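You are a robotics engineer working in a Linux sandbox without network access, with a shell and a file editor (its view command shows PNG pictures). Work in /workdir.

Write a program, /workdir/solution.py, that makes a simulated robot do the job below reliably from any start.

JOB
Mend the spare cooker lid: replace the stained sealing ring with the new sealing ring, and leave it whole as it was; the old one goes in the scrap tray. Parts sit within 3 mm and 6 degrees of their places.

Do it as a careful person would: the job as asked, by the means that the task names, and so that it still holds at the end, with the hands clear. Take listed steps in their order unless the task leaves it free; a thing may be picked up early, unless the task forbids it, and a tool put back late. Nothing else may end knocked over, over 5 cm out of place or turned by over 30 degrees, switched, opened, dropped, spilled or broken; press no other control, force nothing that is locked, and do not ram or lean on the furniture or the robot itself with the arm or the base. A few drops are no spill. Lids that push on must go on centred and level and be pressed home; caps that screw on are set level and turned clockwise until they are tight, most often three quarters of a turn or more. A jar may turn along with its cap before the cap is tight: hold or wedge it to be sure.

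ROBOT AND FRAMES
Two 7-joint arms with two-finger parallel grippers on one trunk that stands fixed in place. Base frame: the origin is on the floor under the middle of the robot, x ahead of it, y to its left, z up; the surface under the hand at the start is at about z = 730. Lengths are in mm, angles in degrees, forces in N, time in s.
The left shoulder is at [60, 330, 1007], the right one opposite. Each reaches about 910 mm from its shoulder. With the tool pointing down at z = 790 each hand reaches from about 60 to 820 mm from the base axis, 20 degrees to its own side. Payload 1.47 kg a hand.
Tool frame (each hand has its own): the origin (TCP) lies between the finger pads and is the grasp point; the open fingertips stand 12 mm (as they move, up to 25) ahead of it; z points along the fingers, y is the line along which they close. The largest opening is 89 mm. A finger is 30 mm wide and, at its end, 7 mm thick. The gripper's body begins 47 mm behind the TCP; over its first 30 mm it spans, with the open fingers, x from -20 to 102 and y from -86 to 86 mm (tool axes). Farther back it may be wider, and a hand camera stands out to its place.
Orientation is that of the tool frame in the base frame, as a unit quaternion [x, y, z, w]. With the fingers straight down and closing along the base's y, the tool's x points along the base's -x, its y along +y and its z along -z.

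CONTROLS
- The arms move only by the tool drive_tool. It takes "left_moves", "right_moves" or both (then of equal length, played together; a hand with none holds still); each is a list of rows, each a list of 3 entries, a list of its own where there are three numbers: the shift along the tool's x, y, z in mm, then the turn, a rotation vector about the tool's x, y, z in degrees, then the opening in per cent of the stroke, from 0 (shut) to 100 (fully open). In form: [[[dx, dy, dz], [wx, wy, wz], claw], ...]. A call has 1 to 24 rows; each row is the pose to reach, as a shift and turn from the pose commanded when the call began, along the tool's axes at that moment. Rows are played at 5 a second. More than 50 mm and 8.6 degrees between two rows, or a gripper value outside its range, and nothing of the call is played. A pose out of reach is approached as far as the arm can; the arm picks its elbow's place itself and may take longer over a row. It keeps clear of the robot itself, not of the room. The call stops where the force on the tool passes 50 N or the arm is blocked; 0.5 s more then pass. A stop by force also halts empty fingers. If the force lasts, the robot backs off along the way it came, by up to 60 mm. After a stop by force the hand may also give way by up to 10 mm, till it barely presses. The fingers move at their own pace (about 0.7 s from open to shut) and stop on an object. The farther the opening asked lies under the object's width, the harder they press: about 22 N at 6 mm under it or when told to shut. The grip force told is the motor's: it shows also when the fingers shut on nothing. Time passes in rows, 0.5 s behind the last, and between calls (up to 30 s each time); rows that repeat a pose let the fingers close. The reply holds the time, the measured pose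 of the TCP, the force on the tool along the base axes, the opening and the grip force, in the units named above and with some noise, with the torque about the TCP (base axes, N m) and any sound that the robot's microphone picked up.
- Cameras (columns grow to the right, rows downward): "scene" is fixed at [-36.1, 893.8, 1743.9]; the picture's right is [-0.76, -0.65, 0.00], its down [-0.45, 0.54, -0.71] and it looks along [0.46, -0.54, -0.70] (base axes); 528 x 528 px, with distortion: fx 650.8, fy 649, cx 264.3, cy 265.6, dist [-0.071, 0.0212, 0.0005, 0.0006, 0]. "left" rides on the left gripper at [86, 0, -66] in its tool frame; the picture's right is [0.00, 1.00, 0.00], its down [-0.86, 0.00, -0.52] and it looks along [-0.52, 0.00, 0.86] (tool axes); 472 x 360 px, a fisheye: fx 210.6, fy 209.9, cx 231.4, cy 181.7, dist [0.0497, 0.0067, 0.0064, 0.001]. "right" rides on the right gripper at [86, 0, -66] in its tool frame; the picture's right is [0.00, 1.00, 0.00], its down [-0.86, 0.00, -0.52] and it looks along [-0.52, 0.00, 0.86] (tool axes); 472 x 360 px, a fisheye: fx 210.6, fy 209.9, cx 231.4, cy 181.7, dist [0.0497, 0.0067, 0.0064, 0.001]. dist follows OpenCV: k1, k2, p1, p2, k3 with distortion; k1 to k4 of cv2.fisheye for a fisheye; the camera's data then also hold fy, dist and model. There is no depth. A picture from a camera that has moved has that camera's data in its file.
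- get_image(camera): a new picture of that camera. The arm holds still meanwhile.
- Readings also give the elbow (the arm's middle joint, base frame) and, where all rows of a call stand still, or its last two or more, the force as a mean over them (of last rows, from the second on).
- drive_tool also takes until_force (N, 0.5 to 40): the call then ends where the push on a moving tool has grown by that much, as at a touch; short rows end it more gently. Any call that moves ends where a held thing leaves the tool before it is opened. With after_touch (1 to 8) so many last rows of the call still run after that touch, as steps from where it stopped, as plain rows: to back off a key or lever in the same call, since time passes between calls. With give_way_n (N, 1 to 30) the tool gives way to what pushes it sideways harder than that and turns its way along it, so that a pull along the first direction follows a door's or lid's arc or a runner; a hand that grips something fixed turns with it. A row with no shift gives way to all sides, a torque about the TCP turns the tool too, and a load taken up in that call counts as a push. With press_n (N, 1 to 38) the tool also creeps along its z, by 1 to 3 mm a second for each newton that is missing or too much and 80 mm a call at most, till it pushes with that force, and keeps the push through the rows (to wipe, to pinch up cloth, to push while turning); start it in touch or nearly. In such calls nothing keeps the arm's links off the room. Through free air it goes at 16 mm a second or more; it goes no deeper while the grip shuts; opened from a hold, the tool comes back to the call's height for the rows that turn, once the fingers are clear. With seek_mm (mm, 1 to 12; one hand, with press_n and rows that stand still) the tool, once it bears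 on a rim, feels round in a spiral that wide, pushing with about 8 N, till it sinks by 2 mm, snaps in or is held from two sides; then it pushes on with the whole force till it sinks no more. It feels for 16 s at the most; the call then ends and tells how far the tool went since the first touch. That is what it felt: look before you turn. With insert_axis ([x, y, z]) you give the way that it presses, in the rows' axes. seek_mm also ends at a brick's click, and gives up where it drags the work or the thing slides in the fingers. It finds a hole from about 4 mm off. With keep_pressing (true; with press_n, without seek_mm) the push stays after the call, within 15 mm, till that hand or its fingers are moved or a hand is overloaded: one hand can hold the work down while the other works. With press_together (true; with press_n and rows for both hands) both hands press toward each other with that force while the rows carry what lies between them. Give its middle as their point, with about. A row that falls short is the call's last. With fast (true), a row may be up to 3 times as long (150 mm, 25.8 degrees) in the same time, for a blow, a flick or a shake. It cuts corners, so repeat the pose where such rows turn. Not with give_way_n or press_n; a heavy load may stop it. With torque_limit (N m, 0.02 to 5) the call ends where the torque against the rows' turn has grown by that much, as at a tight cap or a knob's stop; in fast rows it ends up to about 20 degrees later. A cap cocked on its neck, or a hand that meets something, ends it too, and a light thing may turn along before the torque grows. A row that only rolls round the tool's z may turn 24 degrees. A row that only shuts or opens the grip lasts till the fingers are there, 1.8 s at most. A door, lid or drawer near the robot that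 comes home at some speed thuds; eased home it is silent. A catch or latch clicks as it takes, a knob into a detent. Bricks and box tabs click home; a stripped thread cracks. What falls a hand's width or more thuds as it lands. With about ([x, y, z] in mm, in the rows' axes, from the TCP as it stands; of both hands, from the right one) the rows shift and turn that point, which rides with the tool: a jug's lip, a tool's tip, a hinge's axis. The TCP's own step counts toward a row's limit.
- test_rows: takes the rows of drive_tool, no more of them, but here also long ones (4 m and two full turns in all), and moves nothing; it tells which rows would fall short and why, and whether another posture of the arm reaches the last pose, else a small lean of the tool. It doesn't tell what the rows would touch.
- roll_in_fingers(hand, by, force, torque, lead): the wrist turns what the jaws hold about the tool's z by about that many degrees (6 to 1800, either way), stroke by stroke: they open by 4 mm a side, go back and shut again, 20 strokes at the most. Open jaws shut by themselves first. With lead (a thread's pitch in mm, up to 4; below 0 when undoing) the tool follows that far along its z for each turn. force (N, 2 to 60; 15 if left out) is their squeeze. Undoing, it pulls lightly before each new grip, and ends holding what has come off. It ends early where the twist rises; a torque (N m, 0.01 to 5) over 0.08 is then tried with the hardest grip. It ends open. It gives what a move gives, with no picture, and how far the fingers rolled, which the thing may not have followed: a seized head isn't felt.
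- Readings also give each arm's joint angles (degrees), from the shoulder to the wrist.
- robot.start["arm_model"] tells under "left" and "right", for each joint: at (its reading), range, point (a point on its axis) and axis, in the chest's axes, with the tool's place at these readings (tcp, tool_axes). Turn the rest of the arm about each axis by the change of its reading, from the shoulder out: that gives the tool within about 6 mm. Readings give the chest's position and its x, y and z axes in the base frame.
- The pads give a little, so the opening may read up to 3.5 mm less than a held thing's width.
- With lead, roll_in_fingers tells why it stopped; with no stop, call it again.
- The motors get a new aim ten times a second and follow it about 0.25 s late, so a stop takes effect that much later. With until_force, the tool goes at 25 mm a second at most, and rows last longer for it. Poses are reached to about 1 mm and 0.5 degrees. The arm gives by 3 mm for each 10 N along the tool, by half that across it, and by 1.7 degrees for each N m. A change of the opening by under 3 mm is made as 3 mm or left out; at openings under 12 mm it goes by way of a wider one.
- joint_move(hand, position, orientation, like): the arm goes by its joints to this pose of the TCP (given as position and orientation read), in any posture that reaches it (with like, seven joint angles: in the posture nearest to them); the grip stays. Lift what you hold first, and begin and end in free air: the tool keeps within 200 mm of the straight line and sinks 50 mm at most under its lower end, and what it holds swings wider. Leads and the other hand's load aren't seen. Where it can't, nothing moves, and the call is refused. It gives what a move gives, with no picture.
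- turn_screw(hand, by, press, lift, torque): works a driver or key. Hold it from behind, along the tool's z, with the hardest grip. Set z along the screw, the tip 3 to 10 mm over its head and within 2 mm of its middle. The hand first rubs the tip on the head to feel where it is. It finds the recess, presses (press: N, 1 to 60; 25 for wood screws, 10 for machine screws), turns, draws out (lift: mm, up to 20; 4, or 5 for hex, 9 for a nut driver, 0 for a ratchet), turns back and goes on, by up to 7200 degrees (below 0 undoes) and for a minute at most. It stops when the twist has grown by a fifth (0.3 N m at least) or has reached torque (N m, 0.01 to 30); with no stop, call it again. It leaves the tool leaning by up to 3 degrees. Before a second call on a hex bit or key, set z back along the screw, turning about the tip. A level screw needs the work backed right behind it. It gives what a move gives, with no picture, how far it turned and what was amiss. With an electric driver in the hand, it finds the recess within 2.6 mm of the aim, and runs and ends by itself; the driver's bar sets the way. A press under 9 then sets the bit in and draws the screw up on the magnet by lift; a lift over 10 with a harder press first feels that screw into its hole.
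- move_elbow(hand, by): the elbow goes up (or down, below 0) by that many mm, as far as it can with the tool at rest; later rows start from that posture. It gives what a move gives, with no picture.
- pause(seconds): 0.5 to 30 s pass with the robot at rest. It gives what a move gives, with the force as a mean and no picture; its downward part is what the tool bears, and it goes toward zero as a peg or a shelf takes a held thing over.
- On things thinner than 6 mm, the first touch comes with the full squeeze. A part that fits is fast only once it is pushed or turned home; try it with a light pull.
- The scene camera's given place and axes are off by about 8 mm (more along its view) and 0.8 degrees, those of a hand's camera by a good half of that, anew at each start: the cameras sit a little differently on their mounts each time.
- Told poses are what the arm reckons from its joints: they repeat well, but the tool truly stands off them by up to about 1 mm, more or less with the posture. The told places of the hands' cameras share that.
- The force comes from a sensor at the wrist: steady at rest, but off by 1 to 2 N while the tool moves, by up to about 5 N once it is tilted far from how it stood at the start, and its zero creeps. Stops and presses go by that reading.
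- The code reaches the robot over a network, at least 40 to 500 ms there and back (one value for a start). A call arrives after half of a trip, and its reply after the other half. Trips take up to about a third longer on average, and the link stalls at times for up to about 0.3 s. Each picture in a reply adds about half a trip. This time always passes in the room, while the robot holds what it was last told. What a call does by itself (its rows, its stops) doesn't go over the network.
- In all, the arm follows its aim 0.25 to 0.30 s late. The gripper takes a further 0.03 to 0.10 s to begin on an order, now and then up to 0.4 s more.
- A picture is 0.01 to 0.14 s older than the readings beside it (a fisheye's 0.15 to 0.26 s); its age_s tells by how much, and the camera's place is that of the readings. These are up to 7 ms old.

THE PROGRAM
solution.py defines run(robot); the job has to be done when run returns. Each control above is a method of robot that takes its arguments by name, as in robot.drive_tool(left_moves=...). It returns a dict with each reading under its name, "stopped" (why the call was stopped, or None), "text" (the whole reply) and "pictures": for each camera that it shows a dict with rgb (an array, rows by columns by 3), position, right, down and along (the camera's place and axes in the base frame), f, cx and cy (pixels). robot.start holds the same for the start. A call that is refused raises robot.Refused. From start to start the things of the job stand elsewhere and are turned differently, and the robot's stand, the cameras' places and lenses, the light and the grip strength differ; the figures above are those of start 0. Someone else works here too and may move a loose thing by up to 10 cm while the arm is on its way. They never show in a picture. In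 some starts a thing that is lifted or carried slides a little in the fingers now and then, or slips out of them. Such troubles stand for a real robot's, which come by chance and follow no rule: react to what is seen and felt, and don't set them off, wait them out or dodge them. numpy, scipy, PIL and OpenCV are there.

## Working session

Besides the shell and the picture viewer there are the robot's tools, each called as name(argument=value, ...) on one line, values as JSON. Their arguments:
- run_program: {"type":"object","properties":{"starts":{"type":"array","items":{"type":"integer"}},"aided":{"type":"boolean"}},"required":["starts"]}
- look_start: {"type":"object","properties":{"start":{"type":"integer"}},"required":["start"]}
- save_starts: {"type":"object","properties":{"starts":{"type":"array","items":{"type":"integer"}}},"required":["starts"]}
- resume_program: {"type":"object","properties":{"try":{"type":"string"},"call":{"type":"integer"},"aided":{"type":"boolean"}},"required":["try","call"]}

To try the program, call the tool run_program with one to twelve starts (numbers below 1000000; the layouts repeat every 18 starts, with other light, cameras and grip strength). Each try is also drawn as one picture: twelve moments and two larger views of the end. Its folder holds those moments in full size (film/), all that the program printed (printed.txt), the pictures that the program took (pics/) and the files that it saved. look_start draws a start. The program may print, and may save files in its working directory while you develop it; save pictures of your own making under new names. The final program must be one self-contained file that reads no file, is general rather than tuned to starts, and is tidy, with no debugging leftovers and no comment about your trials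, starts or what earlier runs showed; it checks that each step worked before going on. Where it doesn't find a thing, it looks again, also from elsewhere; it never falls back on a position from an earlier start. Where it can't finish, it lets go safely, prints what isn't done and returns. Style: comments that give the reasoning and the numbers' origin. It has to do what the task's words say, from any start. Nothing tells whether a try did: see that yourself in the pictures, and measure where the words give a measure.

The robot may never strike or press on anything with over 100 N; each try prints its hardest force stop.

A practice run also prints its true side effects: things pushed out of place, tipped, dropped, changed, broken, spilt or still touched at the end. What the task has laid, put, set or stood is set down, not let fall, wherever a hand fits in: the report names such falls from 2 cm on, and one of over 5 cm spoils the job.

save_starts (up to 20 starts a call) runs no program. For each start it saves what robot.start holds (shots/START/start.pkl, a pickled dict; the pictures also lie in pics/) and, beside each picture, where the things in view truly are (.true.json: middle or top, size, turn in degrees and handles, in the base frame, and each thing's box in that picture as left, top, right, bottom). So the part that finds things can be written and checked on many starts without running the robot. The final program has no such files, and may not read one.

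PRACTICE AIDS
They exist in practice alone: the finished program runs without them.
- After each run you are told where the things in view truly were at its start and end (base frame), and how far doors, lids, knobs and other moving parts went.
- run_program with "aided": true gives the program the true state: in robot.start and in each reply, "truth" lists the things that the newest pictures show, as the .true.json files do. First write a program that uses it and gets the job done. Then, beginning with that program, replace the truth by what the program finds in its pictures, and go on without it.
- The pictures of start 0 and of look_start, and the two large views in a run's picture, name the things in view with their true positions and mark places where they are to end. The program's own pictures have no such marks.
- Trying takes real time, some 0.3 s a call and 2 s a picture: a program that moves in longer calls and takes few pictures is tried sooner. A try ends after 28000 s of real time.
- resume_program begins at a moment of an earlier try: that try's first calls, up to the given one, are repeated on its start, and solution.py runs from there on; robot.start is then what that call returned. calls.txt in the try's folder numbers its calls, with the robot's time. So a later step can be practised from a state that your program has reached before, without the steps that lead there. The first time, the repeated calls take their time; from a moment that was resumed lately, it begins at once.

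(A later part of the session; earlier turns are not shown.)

```bash
cd /workdir; ls; wc -l src/* dev/tail.py; cat src/a_vision.py
```

```text
dev
pics
runs
shots
solution.py
src
start0
v
  437 src/a_vision.py
  139 src/b_arm.py
  140 src/c_bench.py
  488 src/d_job.py
   65 dev/tail.py
 1269 total
"""Mend the spare cooker lid: swap its stained sealing ring for the new one.

The lid lies inside up. Its ring is held down by the liner plate, and the plate by three caps that click onto
pins. So the caps and the plate are parked on the table, the stained ring goes to the scrap tray, and the new
ring, the plate and the caps go on in the order that the card behind the lid shows.

Everything is found with the hand cameras, by fitting the outline of a part to the edges in a picture. A part is
looked at just before it is gripped, in the hand just before it is set, and after it has been let go. Whenever
that look, the grip or the force disagrees with the plan, the part is searched for and the step begins anew.

Lengths are in mm, angles in degrees, forces in N. A pose is a 4 x 4 matrix in the base frame.
"""
import copy
import math

import cv2
import numpy as np
from scipy.spatial.transform import Rotation

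# ---------------------------------------------------------------------------------------------------------------
# The parts. Sizes are measured with the hand cameras and the fingertips. Each part's own origin is the middle of
# its underside; that of the lid lies on the table, under its centre pin.
# ---------------------------------------------------------------------------------------------------------------
TITLES = {'lid': 'lid', 'tray': 'scrap tray', 'old': 'stained ring', 'new': 'new ring', 'plate': 'liner plate',
          'black': 'retaining cap', 'vent': 'vent shield', 'orange': 'float valve cap'}
CAPS = {'orange': (8, 16), 'vent': (15, 19), 'black': (13, 20)}  # radius, height
RINGS = ('old', 'new')
VENT, FLOAT = (0, 56), (40, -40)  # where the vent pipe and the float pin stand in the lid
SEATS = {'old': (0, 0, 58), 'new': (0, 0, 58), 'plate': (0, 0, 74),
         'black': (0, 0, 93), 'vent': (*VENT, 77), 'orange': (*FLOAT, 77)}
PIN = {'old': 8, 'new': 8, 'plate': 32, 'black': 13, 'vent': 13, 'orange': 10}  # height of its guide over a seat
WIDTH = {'old': 12, 'new': 12, 'plate': 34, 'black': 26, 'vent': 30, 'orange': 16}  # where the fingers take it
COLOUR = {'lid': 'metal', 'tray': 'red', 'old': 'brown', 'new': 'blue', 'plate': 'metal',
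          'black': 'black', 'vent': 'metal', 'orange': 'orange'}
# Bodies as hollow cylinders: inner radius, outer radius, bottom, top, x, y. The tray's are square.
SOLIDS = {'lid': [(0, 120, 0, 58, 0, 0), (113, 120, 58, 65, 0, 0), (83, 86, 58, 66, 0, 0),
                  (0, 11, 58, 74, 0, 0), (0, 4, 74, 106, 0, 0), (0, 9, 58, 74, *VENT), (0, 6, 74, 90, *VENT),
                  (0, 6, 58, 74, *FLOAT), (0, 3, 74, 87, *FLOAT)],
          'tray': [(0, 114, 0, 4, 0, 0), (110, 114, 4, 20, 0, 0)],
          'plate': [(0, 94, 0, 3, 0, 0), (0, 17, 3, 19, 0, 0)],
          **{name: [(88, 100, 0, 16, 0, 0)] for name in RINGS},
          **{name: [(0, r, 0, h, 0, 0)] for name, (r, h) in CAPS.items()}}
TABLE_Z = 730.0  # the task's "about"; a touch of the lid gives the true height
STROKE = 88.8    # the opening that 100 per cent gives

UP = np.array([0.0, 0.0, 1.0])


class Mishap(Exception):
    """A step did not go as planned; it can be tried again."""


class GiveUp(Exception):
    """The job can't be finished."""


# ---------------------------------------------------------------------------------------------------------------
# Geometry
# ---------------------------------------------------------------------------------------------------------------
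def unit(v):
    return v / (np.linalg.norm(v, axis=-1, keepdims=True) + 1e-12)


def wrap(angle):
    return (angle + 180) % 360 - 180


def turn(vector):
    """Rotation matrix of a rotation vector."""
    return cv2.Rodrigues(np.radians(np.asarray(vector, float)))[0]


def rotvec(matrix):
    return Rotation.from_matrix(matrix).as_rotvec(degrees=True)


def pose(position=(0, 0, 0), axes=np.eye(3)):
    T = np.eye(4)
    T[:3, :3], T[:3, 3] = axes, position
    return T


def inv(T):
    return np.linalg.inv(T)


def apply(T, points):
    """Points moved by a pose, or by each of a stack of poses."""
    shift = T[..., None, :3, 3] if T.ndim > 2 else T[:3, 3]
    return np.asarray(points, float) @ np.swapaxes(T[..., :3, :3], -1, -2) + shift


def nudged(T, step):
    """T shifted by step[:3] and turned about its own origin by step[3:6], both in the base axes."""
    return pose(T[:3, 3] + step[:3], turn(step[3:6]) @ T[:3, :3])


def raised(T, by):
    return pose(by * UP) @ T


def spun(T, angle):
    """T turned about its own z."""
    return T @ pose(axes=turn(angle * UP))


def apart(A, B):
    return float(np.linalg.norm(A[:3, 3] - B[:3, 3]))


def tilt(T):
    return math.degrees(math.acos(np.clip(T[2, 2], -1, 1)))


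def levelled(T, z):
    """T stood upright at height z."""
    swing = unit(np.cross(T[:3, 2], UP)) * tilt(T)
    return pose([*T[:2, 3], z], turn(swing) @ T[:3, :3])


def circle(count):
    a = (np.arange(count) + 0.5) * 2 * np.pi / count
    return np.stack([np.cos(a), np.sin(a), 0 * a], -1)


def box(xs, ys, zs):
    return np.array([[x, y, z] for x in xs for y in ys for z in zs], float)


def fingertip(opening):
    """How far the fingertips stand ahead of the TCP (felt on the table); the linkage swings them forward."""
    return float(np.interp(opening, [0, 20, 40, 60, 89], [24.8, 25.8, 24.5, 21.5, 12.8]))


def lumps(name):
    """The part as convex heaps of points, in its own frame."""
    if name == 'tray':
        return [box((-114, 0, 114), (-114, 0, 114), (0, 20))]
    rim, heaps = circle(36), []
    for inner, outer, low, high, x, y in SOLIDS[name]:
        radii = np.linspace(inner, outer, 2 + (outer - inner) // 14)  # close enough not to miss a pin
        points = np.stack([r * rim + [x, y, z] for r in radii for z in (low, high)], 1)
        pieces = [points[[i - 1, i]] for i in range(36)] if name in RINGS else [points]
        heaps += [piece.reshape(-1, 3) for piece in pieces]
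    return heaps


# ---------------------------------------------------------------------------------------------------------------
# Pictures
# ---------------------------------------------------------------------------------------------------------------
# Hues as (log R/G, log G/B) less the table's, and how far they spread. Taking the table's off removes the
# camera's colour cast, and ratios don't change with the light or in a shadow.
HUES = {'table': (0.0, 0.0, 0.12), 'metal': (-0.17, -0.31, 0.17), 'orange': (0.47, 0.40, 0.28),
        'red': (0.68, -0.22, 0.30)}
WOOD = (0.15, 0.29)  # the table's own hue under a neutral light


def ramp(value, zero, one):
    return np.clip((value - zero) / (one - zero), 0, 1)


class View:
    """A picture of a hand camera, with the pose that it was taken from."""

    def __init__(self, picture, tool, mount, opening):
        self.lens, self.tool, self.camera = picture, tool, tool @ mount
        rgb = picture['rgb'].astype(np.float32)
        self.root = np.sqrt(cv2.GaussianBlur(rgb, (0, 0), 0.6) + 8)  # the root evens out the grain
        soft = np.log(cv2.GaussianBlur(rgb, (0, 0), 0.8) + 3)
        self.light = np.exp(soft.mean(-1))
        self.clear = self.past_fingers(opening)
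        hue = np.stack([soft[..., 0] - soft[..., 1], soft[..., 1] - soft[..., 2]], -1)
        seen = hue[(self.clear > 0) & (self.light > 40) & (rgb.max(-1) < 245)]
        wood = np.float32(WOOD)
        for width in (0.14, 0.1, 0.07, 0.07):  # close in on the commonest hue near it
            near = seen[np.linalg.norm(seen - wood, axis=1) < width]
            if len(near) > 500:
                wood = np.median(near, 0)
        self.hue, self.maps = hue - wood, {}

    @property
    def eye(self):
        return self.camera[:3, 3]

    def project(self, points):
        """Pixels of points, by OpenCV's fisheye model."""
        q = (points - self.eye) @ self.camera[:3, :3]
        r = np.hypot(q[..., 0], q[..., 1]) + 1e-9
        a = np.minimum(np.arctan2(r, q[..., 2]), 1.6)
        lens, k, a2 = self.lens, self.lens['dist'], a * a
        scale = a * (1 + a2 * (k[0] + a2 * (k[1] + a2 * (k[2] + a2 * k[3])))) / r
        return q[..., :2] * scale[..., None] * [lens['f'], lens['fy']] + [lens['cx'], lens['cy']]

    def blot(self, mask, points):
        cv2.fillConvexPoly(mask, cv2.convexHull(np.round(self.project(points)).astype(np.int32)), 0)

    def past_fingers(self, opening):
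        """Mask of the pixels that show the room: inside the image circle, past the housing and the fingers."""
        mask = np.zeros(self.light.shape, np.float32)
        cv2.circle(mask, (int(self.lens['cx']), int(self.lens['cy'])), int(1.17 * self.lens['f']), 1, -1)
        mask[:3], mask[-48:], mask[:, :3], mask[:, -3:] = 0, 0, 0, 0
        half, tip = opening / 2, fingertip(opening)
        pad = np.vstack([box((-16, 16), (half - 0.5, half + 8), [tip + 1]),
                         box((-16, 16), (half - 0.5, half + 15), [tip - 40])])
        link = np.vstack([box((-16, 16), (half + 2, half + 22), [tip - 36]),
                          box((-16, 16), (half + 2, half / 2 + 58), [-52])])
        for side in (-1, 1):
            for piece in (pad, link):
                self.blot(mask, apply(self.tool, piece * [1, side, 1]))
        return mask

    def without(self, things):
        """The view with these things (name: pose) masked out, as they hide what is behind them."""
        view, free = copy.copy(self), np.ones_like(self.clear)
        for name, T in things.items():
            for heap in lumps(name):
                self.blot(free, apply(T, heap))
        view.clear = self.clear * cv2.erode(free, np.ones((5, 5), np.uint8))
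        return view

    def in_tool(self):
        """The view in the tool's frame, for a thing in the hand."""
        view = copy.copy(self)
        view.tool, view.camera = pose(), inv(self.tool) @ self.camera
        return view

    def like(self, colour):
        """How well each pixel fits a colour, from 0 to 1."""
        if colour not in self.maps:
            if colour in HUES:
                *middle, width = HUES[colour]
                value = ramp(np.linalg.norm(self.hue - np.float32(middle), axis=-1) / width, 1.33, 0.67)
            elif colour == 'blue':  # by the lack of red alone, which holds where the picture is overexposed
                value = ramp(self.hue[..., 0], -0.26, -0.36)
            elif colour == 'black':  # the black cap has under half the brightness of the table or of metal
                value = self.like('metal') * ramp(self.against(self.clear), 0.72, 0.55)
            elif colour == 'brown':  # the stained ring has nearly the table's hue, but is darker
                value = ramp(np.linalg.norm(self.hue - np.float32([0.08, 0.03]), axis=-1), 0.27, 0.17)
                value *= 0.4 + 0.6 * ramp(self.against(self.like('table') * self.clear), 0.95, 0.75)
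            else:
                value = np.ones_like(self.light)
            self.maps[colour] = value.astype(np.float32)
        return self.maps[colour]

    def against(self, weight):
        """Each pixel's brightness against a weighted mean of its surroundings."""
        small = [cv2.resize(m, None, fx=0.125, fy=0.125, interpolation=cv2.INTER_AREA)
                 for m in (weight * self.light, weight)]
        total, count = (cv2.GaussianBlur(m, (0, 0), 5) for m in small)
        overall = (total.sum() + 1) / (count.sum() + 0.01)
        return self.light / cv2.resize((total + 0.01 * overall) / (count + 0.01), self.light.shape[::-1])

    @staticmethod
    def sample(image, pixels):
        flat = pixels.reshape(-1, 2).astype(np.float32)
        rows = np.resize(flat, (len(flat) // 512 + 1, 512, 2))  # remap wants a map of picture size
        values = cv2.remap(image, rows, None, cv2.INTER_LINEAR).reshape(-1, *image.shape[2:])
        return values[:len(flat)].reshape(pixels.shape[:-1] + image.shape[2:])

    def match(self, T, curve, reach):
        """For each visible point of a curve, the best edge within reach (pixels) across it.

        Returns the points, the normals and the edges' places in the picture, and the trust in each edge."""
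        points, along, outward, cue = curve
        here, ahead, beside = self.project(apply(T, [points, points + 0.1 * along, points + 0.1 * outward]))
        normal = unit((ahead - here)[:, ::-1] * [1, -1])
        normal *= np.sign(((beside - here) * normal).sum(1))[:, None]
        visible = self.sample(self.clear, here[:, None] + normal[:, None] * [[-1.5], [1.5]]).min(1) > 0.99
        points, here, normal = points[visible], here[visible], normal[visible]
        steps = np.arange(-reach - 2, reach + 2.1, 0.5)
        line = here[:, None] + steps[:, None] * normal[:, None]
        colour = self.sample(self.root, line)
        if cue == 'groove':  # a dark line: darker than both its sides
            grey = colour.sum(-1)
            left, right = grey[:, :-6], grey[:, 6:]
            strength = np.minimum(left, right) / 4 + (left + right) / 8 - grey[:, 3:-3] / 2
            suits = np.ones_like(strength)
        else:  # a step, the better for having the part's colour inside and another outside
            strength = np.linalg.norm(colour[:, 4:-2] - colour[:, 2:-4], axis=-1)
            alike = self.sample(self.like(cue), line)
            suits = (0.15 + 0.85 * alike[:, :-6]) * (1 - 0.7 * alike[:, 6:] * (cue != 'any'))
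        middle, offsets = strength[:, 1:-1], steps[4:-4]
        peak = (middle >= strength[:, :-2]) & (middle > strength[:, 2:]) & (middle > 0.22)  # over the grain
        merit = peak * np.minimum(middle, 2) * suits[:, 1:-1] / (1 + (offsets / reach) ** 2)
        merit *= self.sample(self.clear, line[:, 4:-4]) > 0.99
        rows, best = np.arange(len(points)), merit.argmax(1)
        a, b, c = (strength[rows, best + i] for i in range(3))
        offset = offsets[best] + np.clip(0.25 * (c - a) / (np.abs(2 * b - a - c) + 1e-6), -0.25, 0.25)
        return points, normal, here + normal * offset[:, None], np.minimum(merit[rows, best] / 0.4, 1)


# ---------------------------------------------------------------------------------------------------------------
# Outlines, and fitting them. A curve is: points, their tangents, their outward directions, and a cue (the colour
# inside it). An outline is a function that gives a part's curves as seen from an eye, all in the part's frame.
# ---------------------------------------------------------------------------------------------------------------
def hoop(r, z, count, cue, middle=(0, 0)):
    radial = circle(count)
    return r * radial + [*middle, z], np.cross(UP, radial), radial, cue


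def silhouette(eye, profile, count, cue, sides=0, corners=None):
    """The contour of a turned body with a convex profile of (radius, height) corners."""
    profile, radial, pieces = np.array(profile, float), circle(count), []
    normals = unit((np.roll(profile, -1, 0) - profile)[:, ::-1] * [1, -1])
    for i, (r, z) in enumerate(profile):
        if r > 0 and (corners is None or i in corners):  # a corner is on the contour where just one of its two faces looks at the eye
            points = r * radial + z * UP
            a, b = (n[0] * radial + n[1] * UP for n in (normals[i - 1], normals[i]))
            on = ((eye - points) * a).sum(1) * ((eye - points) * b).sum(1) < 0
            pieces.append((points[on], np.cross(UP, radial)[on], (a + b)[on]))
    r, distance = profile[:, 0].max(), math.hypot(*eye[:2])
    if sides and distance > 2.5 * r:  # the two straight flanks
        z = np.linspace(*profile[profile[:, 0] == r, 1], sides + 2)[1:-1, None]
        for sign in (-1, 1):
            a = math.atan2(eye[1], eye[0]) + sign * math.acos(r / distance)
            out = np.tile([math.cos(a), math.sin(a), 0], (sides, 1))
            pieces.append((r * out + z * UP, np.tile(UP, (sides, 1)), out))
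    return (*map(np.vstack, zip(*pieces)), cue)


def plate_holes(eye):
    return [hoop(7.1, 3, 24, 'any', VENT), hoop(4.3, 3, 16, 'any', FLOAT)]


def outline(name):
    def cap(eye):
        r, h = CAPS[name]
        profile = [(0, 0), (r, 0), (r, h - 2), (r - 0.6, h - 0.6), (r - 2, h), (0, h)]  # the top is rounded off
        curves = [silhouette(eye, profile, 40, 'any' if name == 'vent' else COLOUR[name], sides=5)]
        if name == 'vent' and eye[2] > h:  # its wall mirrors what it stands on; the flat top shows better
            points, along, out, _ = hoop(r - 1.7, h, 40, 'any')
            near = ((eye - points) * out).sum(1) > 0
            curves.append((points[near], along[near], out[near], 'any'))
        return curves

    def ring(eye):
        return [silhouette(eye, [(88, 0), (100, 0), (100, 16), (88, 16)], 120, COLOUR[name]),
                hoop(94, 16, 120, 'groove')]

    def plate(eye):
        return [silhouette(eye, [(0, 0), (94.2, 0), (94.2, 3), (0, 3)], 120, 'metal'), hoop(5, 19, 16, 'any')]

    def tray(eye):
        pieces, t = [], np.linspace(-95, 95, 25)[:, None]
        for out in ([1, 0, 0], [0, 1, 0], [-1, 0, 0], [0, -1, 0]):
            along, z = np.cross(UP, out), 1 if eye @ out > 113.5 else 19
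            pieces.append((113.5 * np.array(out) + t * along + z * UP, along + 0 * t, out + 0 * t))
        return [(*map(np.vstack, zip(*pieces)), 'red')]

    def lid(eye):
        points, along, out, cue = hoop(120.2, 65, 160, 'metal')
        top = ((eye - points) * out).sum(1) < 15  # elsewhere the outer wall shows below the rim
        return [(points[top], along[top], out[top], cue)]

    return cap if name in CAPS else ring if name in RINGS else {'plate': plate, 'tray': tray, 'lid': lid}[name]


def float_ball(eye):
    """The red ball that tops the float pin, in the lid's frame; its lower side merges with the stem."""
    middle = np.array([*FLOAT, 84.0])
    sight = unit(middle - eye)
    across = unit(np.cross(sight, UP + [0, 1e-3, 0]))
    out = circle(20)[:, :2] @ [across, np.cross(across, sight)]
    out = out[out[:, 2] > -0.25]
    return [(middle + 3.1 * out, np.cross(sight, out), out, 'red')]


def vent_bore(eye):
    return [hoop(2, 90, 14, 'any', VENT)]


def ring_top(name):
    """A ring in the lid: the wall and the rim hide its lower edges."""
    return lambda eye: [hoop(94, 16, 120, 'groove'),
                        silhouette(eye, [(88, 0), (100, 0), (100, 16), (88, 16)], 120, COLOUR[name], corners=(2, 3))]


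def placed(shape, at):
    """An outline moved to a place in another part's frame."""
    return lambda eye: [(points + at, *rest) for points, *rest in shape(eye - np.array(at))]


def joined(*shapes):
    return lambda eye: [curve for shape in shapes for curve in shape(eye)]


def edges(views, shape, T, reach):
    return [[np.concatenate(column) for column in
             zip(*(view.match(T, curve, reach) for curve in shape(apply(inv(T), view.eye))))] for view in views]


def misses(views, found, T):
    """How far the outline at T lies off the edges found for it, in pixels."""
    return np.concatenate([((view.project(apply(T, points)) - edge) * normal).sum(1)
                           for view, (points, normal, edge, _) in zip(views, found)])


def share(views, shape, T, least=8):
    """The share of the visible outline that has an edge within 0.9 pixels; 0 if too little of it is in view."""
    found = edges(views, shape, T, 1.5)
    trust = np.concatenate([f[3] for f in found])
    return float(np.mean(trust * (np.abs(misses(views, found, T)) < 0.9))) if len(trust) >= least else 0.0


def fit(views, shape, T, spread, reach=6, remount=False):
    """The pose near T at which an outline lies on the edges in the views.

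    spread tells how far T may be off (shifts, then turns; 0 holds it). Edges are sought within a reach that
    shrinks from round to round, and those that disagree with the rest lose their weight. With remount, the
    views' camera is moved on its mount as well; the task gives about 4 mm and 0.5 degrees for that."""
    spread = np.array([*spread, *([4, 4, 4, 0.6, 0.6, 0.6] if remount else [])], float)
    free, x = np.flatnonzero(spread), np.zeros(len(spread))
    cameras = [view.camera for view in views]

    def state(x):
        if remount:
            for view, camera in zip(views, cameras):
                view.camera = camera @ nudged(pose(), x[6:])
        return nudged(T, x)

    for reach in [r for r in (24, 16, 12, 9, 6, 4, 3, 2, 1.5, 1.5) if r <= reach]:
        found = edges(views, shape, state(x), reach)
        trust = np.concatenate([f[3] for f in found])
        miss = misses(views, found, state(x))
        slopes = np.stack([misses(views, found, state(x + 0.01 * np.eye(len(x))[i])) - miss for i in free], 1) * 100
        step = np.zeros(len(free))
        for scale in (1.0, 0.7, 0.5, 0.4):
            weight = trust / (1 + ((miss + slopes @ step) / (scale * reach)) ** 2) ** 2
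            step = -np.linalg.solve(slopes.T @ (slopes * weight[:, None]) + np.diag(spread[free] ** -2),
                                    slopes.T @ (weight * miss) + x[free] / spread[free] ** 2)
        x[free] += step
    return state(x)


def best_spin(views, shape, T, angles):
    """T turned about its axis by whichever of the angles puts most of the outline on edges."""
    return max((spun(T, angle) for angle in angles), key=lambda S: share(views, shape, S))
```

```bash
cd /workdir; cat src/b_arm.py src/c_bench.py
```

```text
# ---------------------------------------------------------------------------------------------------------------
# The arms
# ---------------------------------------------------------------------------------------------------------------
FLIP = np.diag([1.0, -1.0, -1.0])  # fingers down, the camera's side toward +x


def aimed(heading, lean=0.0):
    """Tool axes with the camera's side toward heading; lean tips the fingers toward that side."""
    return turn(heading * UP) @ turn([0, -lean, 0]) @ FLIP


def backed(T, by):
    return T @ pose([0, 0, -by])


def hand_points(opening):
    """Points on the fingers (thicker behind the tip) and on the front of the body, in the tool's frame."""
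    half, tip, xs = opening / 2, fingertip(opening), np.linspace(-15, 15, 5)
    finger = np.vstack([box(xs, (half, half + 7), tip - np.array([0, 6, 12])),
                        box(xs, (half, half + 12), tip - np.array([18, 27])),
                        box(xs[::2], (half, half + 22), tip - np.array([37, 50]))])
    body = np.vstack([box(np.linspace(-20, 102, 7), np.linspace(-86, 86, 9), [-47]),
                      box((-45, 0, 45), (-60, 0, 60), (-100, -160))])
    return np.vstack([finger, finger * [1, -1, 1], body])


class Arm:
    def __init__(self, robot, side):
        self.robot, self.side, self.reading = robot, side, robot.start
        self.sign = 1 if side == 'left' else -1
        self.shoulder = np.array(robot.start['chest position'], float) + [60, 330 * self.sign, 0]
        self.aim, self.opening, self.heard = self.tool, STROKE, ''
        picture = robot.start['pictures'][side]
        left, _, right = np.linalg.svd(np.array([picture['right'], picture['down'], picture['along']], float).T)
        self.mount = inv(self.tool) @ pose(picture['position'], left @ right)  # the camera in the tool's frame
        self.first_view = View(picture, self.tool, self.mount, self.width)
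        # Out of the other arm's way: on its own side, and higher than the other's wrist ever gets.
        self.rest = pose(self.shoulder + [290, 0, 210], aimed(-15 * self.sign))

    @property
    def tool(self):
        quaternion = self.reading[self.side + '_orientation']
        return pose(self.reading[self.side + '_position'], Rotation.from_quat(quaternion).as_matrix())

    @property
    def width(self):
        return self.reading[self.side + '_gripper_width']

    @property
    def force(self):
        return np.array(self.reading[self.side + '_wrist_force'], float)

    def bearing(self, T):
        return np.degrees(np.arctan2(T[..., 1, 3] - self.shoulder[1], T[..., 0, 3] - self.shoulder[0]))

    def twist(self, T):
        """How far the camera's side is turned from straight out: about the last joint's angle."""
        return wrap(np.degrees(np.arctan2(T[..., 0, 1], -T[..., 1, 1])) - self.bearing(T))

    def stretch(self, T):
        """Distance from shoulder to wrist; by the arm model that is 247 behind the TCP and 76 aside, 649 at most."""
        wrist = T[..., :3, 3] - 247 * T[..., :3, 2] - self.shoulder
        along = (wrist * T[..., :3, 2]).sum(-1)
        return np.hypot(np.sqrt((wrist * wrist).sum(-1) - along ** 2) - 76, along)

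    def strain(self, T):
        """Cost of tool poses. Near full stretch or twist the elbow swings out, and a wall may stand there."""
        stretch, twist = self.stretch(T), np.abs(self.twist(T))
        out = np.linalg.norm(T[..., :2, 3] - self.shoulder[:2], axis=-1)
        cost = (twist / 100) ** 2 + 4 * ramp(stretch, 600, 630) ** 2 + 4 * ramp(out, 320, 180) ** 2
        return np.where((stretch > 630) | (twist > 120) | (out < 170), np.inf, cost)

    def line(self, start, end, step):
        """Poses from start to end, step apart at most; the hand turns the way that keeps its twist small."""
        ends = []
        for T in (start, end):
            heading = self.bearing(T) + self.twist(T)
            ends.append(np.array([*T[:3, 3], *rotvec(turn(-heading * UP) @ T[:3, :3] @ FLIP), heading]))
        change = ends[1] - ends[0]
        degrees = np.linalg.norm(change[3:6]) + abs(change[6])
        count = max(1, math.ceil(np.linalg.norm(change[:3]) / step), math.ceil(degrees / min(7.5, step / 4 + 1)))
        states = [ends[0] + change * (i + 1) / count for i in range(count)]
        return [pose(s[:3], turn(s[6] * UP) @ turn(s[3:6]) @ FLIP) for s in states]

    def call(self, control, **arguments):
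        self.reading = getattr(self.robot, control)(**arguments)
        self.heard += ' '.join(line for line in self.reading['text'].splitlines() if line.startswith('heard'))
        return self.reading['stopped']

    def play(self, poses, **options):
        """Drive through poses. Returns why the robot stopped short, or None."""
        for i in range(0, len(poses), 20):
            batch = poses[i:i + 20]
            steps = [inv(self.aim) @ T for T in batch]
            rows = [[s[:3, 3].tolist(), rotvec(s[:3, :3]).tolist(), 100 * self.opening / STROKE] for s in steps]
            stopped = self.call('drive_tool', **{self.side + '_moves': rows}, **options)
            off = np.r_[self.tool[:3, 3] - batch[-1][:3, 3], rotvec(self.tool[:3, :3] @ batch[-1][:3, :3].T)]
            if stopped or 'press_n' in options or 'give_way_n' in options:
                self.aim = self.tool
            elif np.abs(off).max() > 5:
                self.aim, stopped = self.tool, 'the arm fell short'
            else:  # rows count from the pose last commanded; a part of the reading keeps that reckoning from drifting
                self.aim = nudged(batch[-1], 0.3 * off)
            if stopped:
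                return stopped
        return None

    def go(self, *goals, step=20.0):
        """Move through free air, and come to rest."""
        poses = []
        for goal in goals:
            poses += self.line(poses[-1] if poses else self.aim, goal, step)
        stopped = self.play(poses + poses[-1:])
        if stopped:
            raise Mishap(stopped)

    def feel(self, goal, force, step):
        """Move until the push has grown by force. True at a touch. A stop takes 0.25 s: short steps are gentle."""
        return self.play(self.line(self.aim, goal, step), until_force=force) is not None

    def press(self, force, rows=5, **options):
        """Push straight down, however the tool leans."""
        return self.play([self.aim] * rows, press_n=force, insert_axis=(-self.aim[2, :3]).tolist(), **options)

    def jaws(self, opening):
        self.opening = min(opening, STROKE)
        self.play([self.aim] * 2)

    def look(self):
        return View(self.robot.get_image(camera=self.side)['pictures'][self.side], self.tool, self.mount, self.width)

    def unwind(self):
        """Go to rest by the joints, so that the elbow is up and the last joint in the middle of its range."""
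        self.call('joint_move', hand=self.side, position=self.rest[:3, 3].tolist(),
                  orientation=Rotation.from_matrix(self.rest[:3, :3]).as_quat().tolist(),
                  like=[0, -35, 0, 100, 0, 80, 0])
        self.aim = self.tool


# ---------------------------------------------------------------------------------------------------------------
# What is known about the table and the things on it
# ---------------------------------------------------------------------------------------------------------------
def ground(cell):
    """A grid over all that the arms can reach, as points at height 0."""
    x, y = np.meshgrid(np.arange(120.0, 1000, cell), np.arange(-720.0, 720, cell), indexing='ij')
    return np.stack([x, y, 0 * x], -1)


CELL = 5.0
GROUND = ground(CELL)


def lookup(chart, points):
    cells = np.round((points[..., :2] - GROUND[0, 0, :2]) / CELL).astype(int)
    return chart[np.clip(cells[..., 0], 0, chart.shape[0] - 1), np.clip(cells[..., 1], 0, chart.shape[1] - 1)]


def room_in(mask):
    """Each cell's distance to the nearest cell outside the mask."""
    return cv2.distanceTransform(mask.astype(np.uint8), cv2.DIST_L2, 5) * CELL


class Bench:
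    def __init__(self):
        self.table = TABLE_Z
        self.loose = {}      # name: pose, of the lid and of all that is not on it
        self.seated = {'old', 'plate', 'black', 'vent', 'orange'}
        self.room = np.full(GROUND.shape[:2], 999.0)     # to the table's edge or a foreign thing
        self.headroom = np.full(GROUND.shape[:2], 999.0)  # to what may be tall: the card, a wall, the next table

    def seat(self, name):
        return self.loose['lid'] @ pose(SEATS[name])

    def things(self, but=()):
        known = {**self.loose, **{name: self.seat(name) for name in self.seated if 'lid' in self.loose}}
        return {name: T for name, T in known.items() if name not in but}

    def lid_outline(self):
        """The rim gives the lid's middle; the caps, or else their bare pins, give its turn as well."""
        shapes = [outline('lid'), placed(outline('orange'), SEATS['orange']) if 'orange' in self.seated else float_ball]
        if 'black' in self.seated:
            shapes.append(placed(outline('black'), SEATS['black']))
        if 'vent' not in self.seated:
            shapes.append(vent_bore)
        return joined(*shapes)

    def distance(self, points, but=()):
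        """From each point to the nearest known body; below 0 inside one."""
        nearest = points[..., 2] - self.table
        for name, T in self.things(but).items():
            p = apply(inv(T), points)
            for inner, outer, low, high, x, y in SOLIDS[name]:
                r = np.abs(p[..., :2]).max(-1) if name == 'tray' else np.hypot(p[..., 0] - x, p[..., 1] - y)
                side = np.maximum(inner - r, r - outer) if inner else r - outer
                over = np.maximum(low - p[..., 2], p[..., 2] - high)
                outside = np.hypot(np.maximum(side, 0), np.maximum(over, 0))
                nearest = np.minimum(nearest, outside + np.minimum(np.maximum(side, over), 0))
        return nearest

    def floor(self, point, but=()):
        """Height of the surface that a small thing would lie on there."""
        heights = self.table + np.arange(120.0, -1, -1)
        inside = self.distance(np.array([[*point[:2], z] for z in heights]), but) <= 0.01
        return heights[inside.argmax()]

    def footprints(self, but=()):
        mask = np.zeros(GROUND.shape[:2], np.uint8)
        for name, T in self.things(but).items():
            cells = (apply(T, np.vstack(lumps(name)))[:, :2] - GROUND[0, 0, :2]) / CELL
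            cv2.fillConvexPoly(mask, cv2.convexHull(np.round(cells[:, ::-1]).astype(np.int32)), 1)
        return mask > 0

    def chart(self, views):
        """Map the table: the views vote on each cell, as far as the known things don't hide it."""
        points, bare, other = GROUND + self.table * UP, 0, 0
        for view in views:
            view = view.without(self.things())
            pixels = view.project(points)
            steep = unit(view.eye - points)[..., 2]
            weight = view.sample(view.clear, pixels) * steep ** 2 * (steep > 0.35)
            wood = view.sample(view.like('table'), pixels)
            bare, other = bare + weight * wood, other + weight * (1 - wood)
        speck = np.ones((3, 3), np.uint8)
        top = cv2.morphologyEx(((bare > other) | self.footprints()).astype(np.uint8), cv2.MORPH_OPEN, speck)
        labels = cv2.connectedComponents(top)[1]
        cells = np.argwhere(labels == lookup(labels, self.loose['lid'][:3, 3]))
        hull = cv2.fillConvexPoly(np.zeros_like(top), cv2.convexHull(cells[:, ::-1].astype(np.int32)), 1) > 0
        # Right beside the known things the votes are mixed by their rims and by the lid's stand.
        foreign = (other > bare) & (room_in(~self.footprints()) > 25)
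        foreign = cv2.morphologyEx(foreign.astype(np.uint8), cv2.MORPH_OPEN, speck) > 0
        self.room = room_in(hull & ~foreign)
        self.headroom = room_in(~(foreign & (GROUND[..., 0] > GROUND[hull][:, 0].min() + 40)))

    def free_spot(self, name, arms, taken=()):
        """Where to park a part: near the lid, clear of the rest, and well off the table's edge, as caps can roll."""
        radius = SOLIDS[name][0][1]
        edge, beside = self.room - radius, room_in(~self.footprints(but=[name])) - radius
        for T, other in taken:
            beside = np.minimum(beside, np.linalg.norm(GROUND[..., :2] - T[:2, 3], axis=-1) - other - radius)
        way = np.linalg.norm(GROUND[..., :2] - self.loose['lid'][:2, 3], axis=-1)
        tools = np.tile(pose(axes=FLIP), (*way.shape, 1, 1))
        tools[..., :3, 3] = GROUND + (self.table + 30) * UP
        strain = np.min([arm.strain(tools) - (arm.twist(tools) / 100) ** 2 for arm in arms], 0)
        # The hand's body stands out by 102 and must pass beside the lid; a finger needs 25 beside a cap.
        wanted = (110, 55, 205) if name in CAPS else (40, 30, 0)
        cost = way / 100 + strain + 2 * ramp(edge, wanted[0], 0) ** 2 + 6 * ramp(beside, wanted[1], 0) ** 2
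        cost = np.where((edge > 8) & (beside > 8) & (way > wanted[2]), cost, np.inf)
        if not np.isfinite(cost.min()):
            raise GiveUp(f'there is no room on the table for the {TITLES[name]}')
        return pose(GROUND.reshape(-1, 3)[cost.argmin()] + self.table * UP, self.loose['lid'][:3, :3])

    def guesses(self, name, view, height, count):
        """Places at that height over the table where the view has the part's colour in the part's form."""
        cell, radius = (2.5 if name in CAPS else 6.0), SOLIDS[name][0][1]
        points = ground(cell) + (self.table + height) * UP
        pixels = view.project(points)
        seen = view.sample(view.clear, pixels) * (unit(view.eye - points)[..., 2] > 0.45)
        colour = view.sample(view.like(COLOUR[name]), pixels) * seen
        span = np.arange(-int((radius + 32) / cell), int((radius + 32) / cell) + 1) * cell
        r = np.hypot(*np.meshgrid(span, span))
        if name in CAPS:
            inside, around = r < 0.8 * radius, (r > radius + 9) & (r < radius + 16)
        elif name in RINGS:
            inside, around = np.abs(r - 94) < 7, np.abs(np.abs(r - 94) - 22) < 7
        else:
            inside, around = r < radius - 4, (r > radius + 10) & (r < radius + 30)
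        means = []
        for kernel in (inside, around):
            kernel = (kernel / kernel.sum()).astype(np.float32)
            means.append((cv2.filter2D(colour, -1, kernel), cv2.filter2D(seen.astype(np.float32), -1, kernel)))
        (own, own_seen), (rest, rest_seen) = means
        score = (own / (own_seen + 0.1) - rest / (rest_seen + 0.01)) * (lookup(self.room, points) > 0)
        found = []
        while len(found) < count and score.max() > 0.15:
            found.append(points.reshape(-1, 3)[score.argmax()])
            score[np.linalg.norm(points - found[-1], axis=-1) < max(20, radius / 2)] = 0
        return found
```

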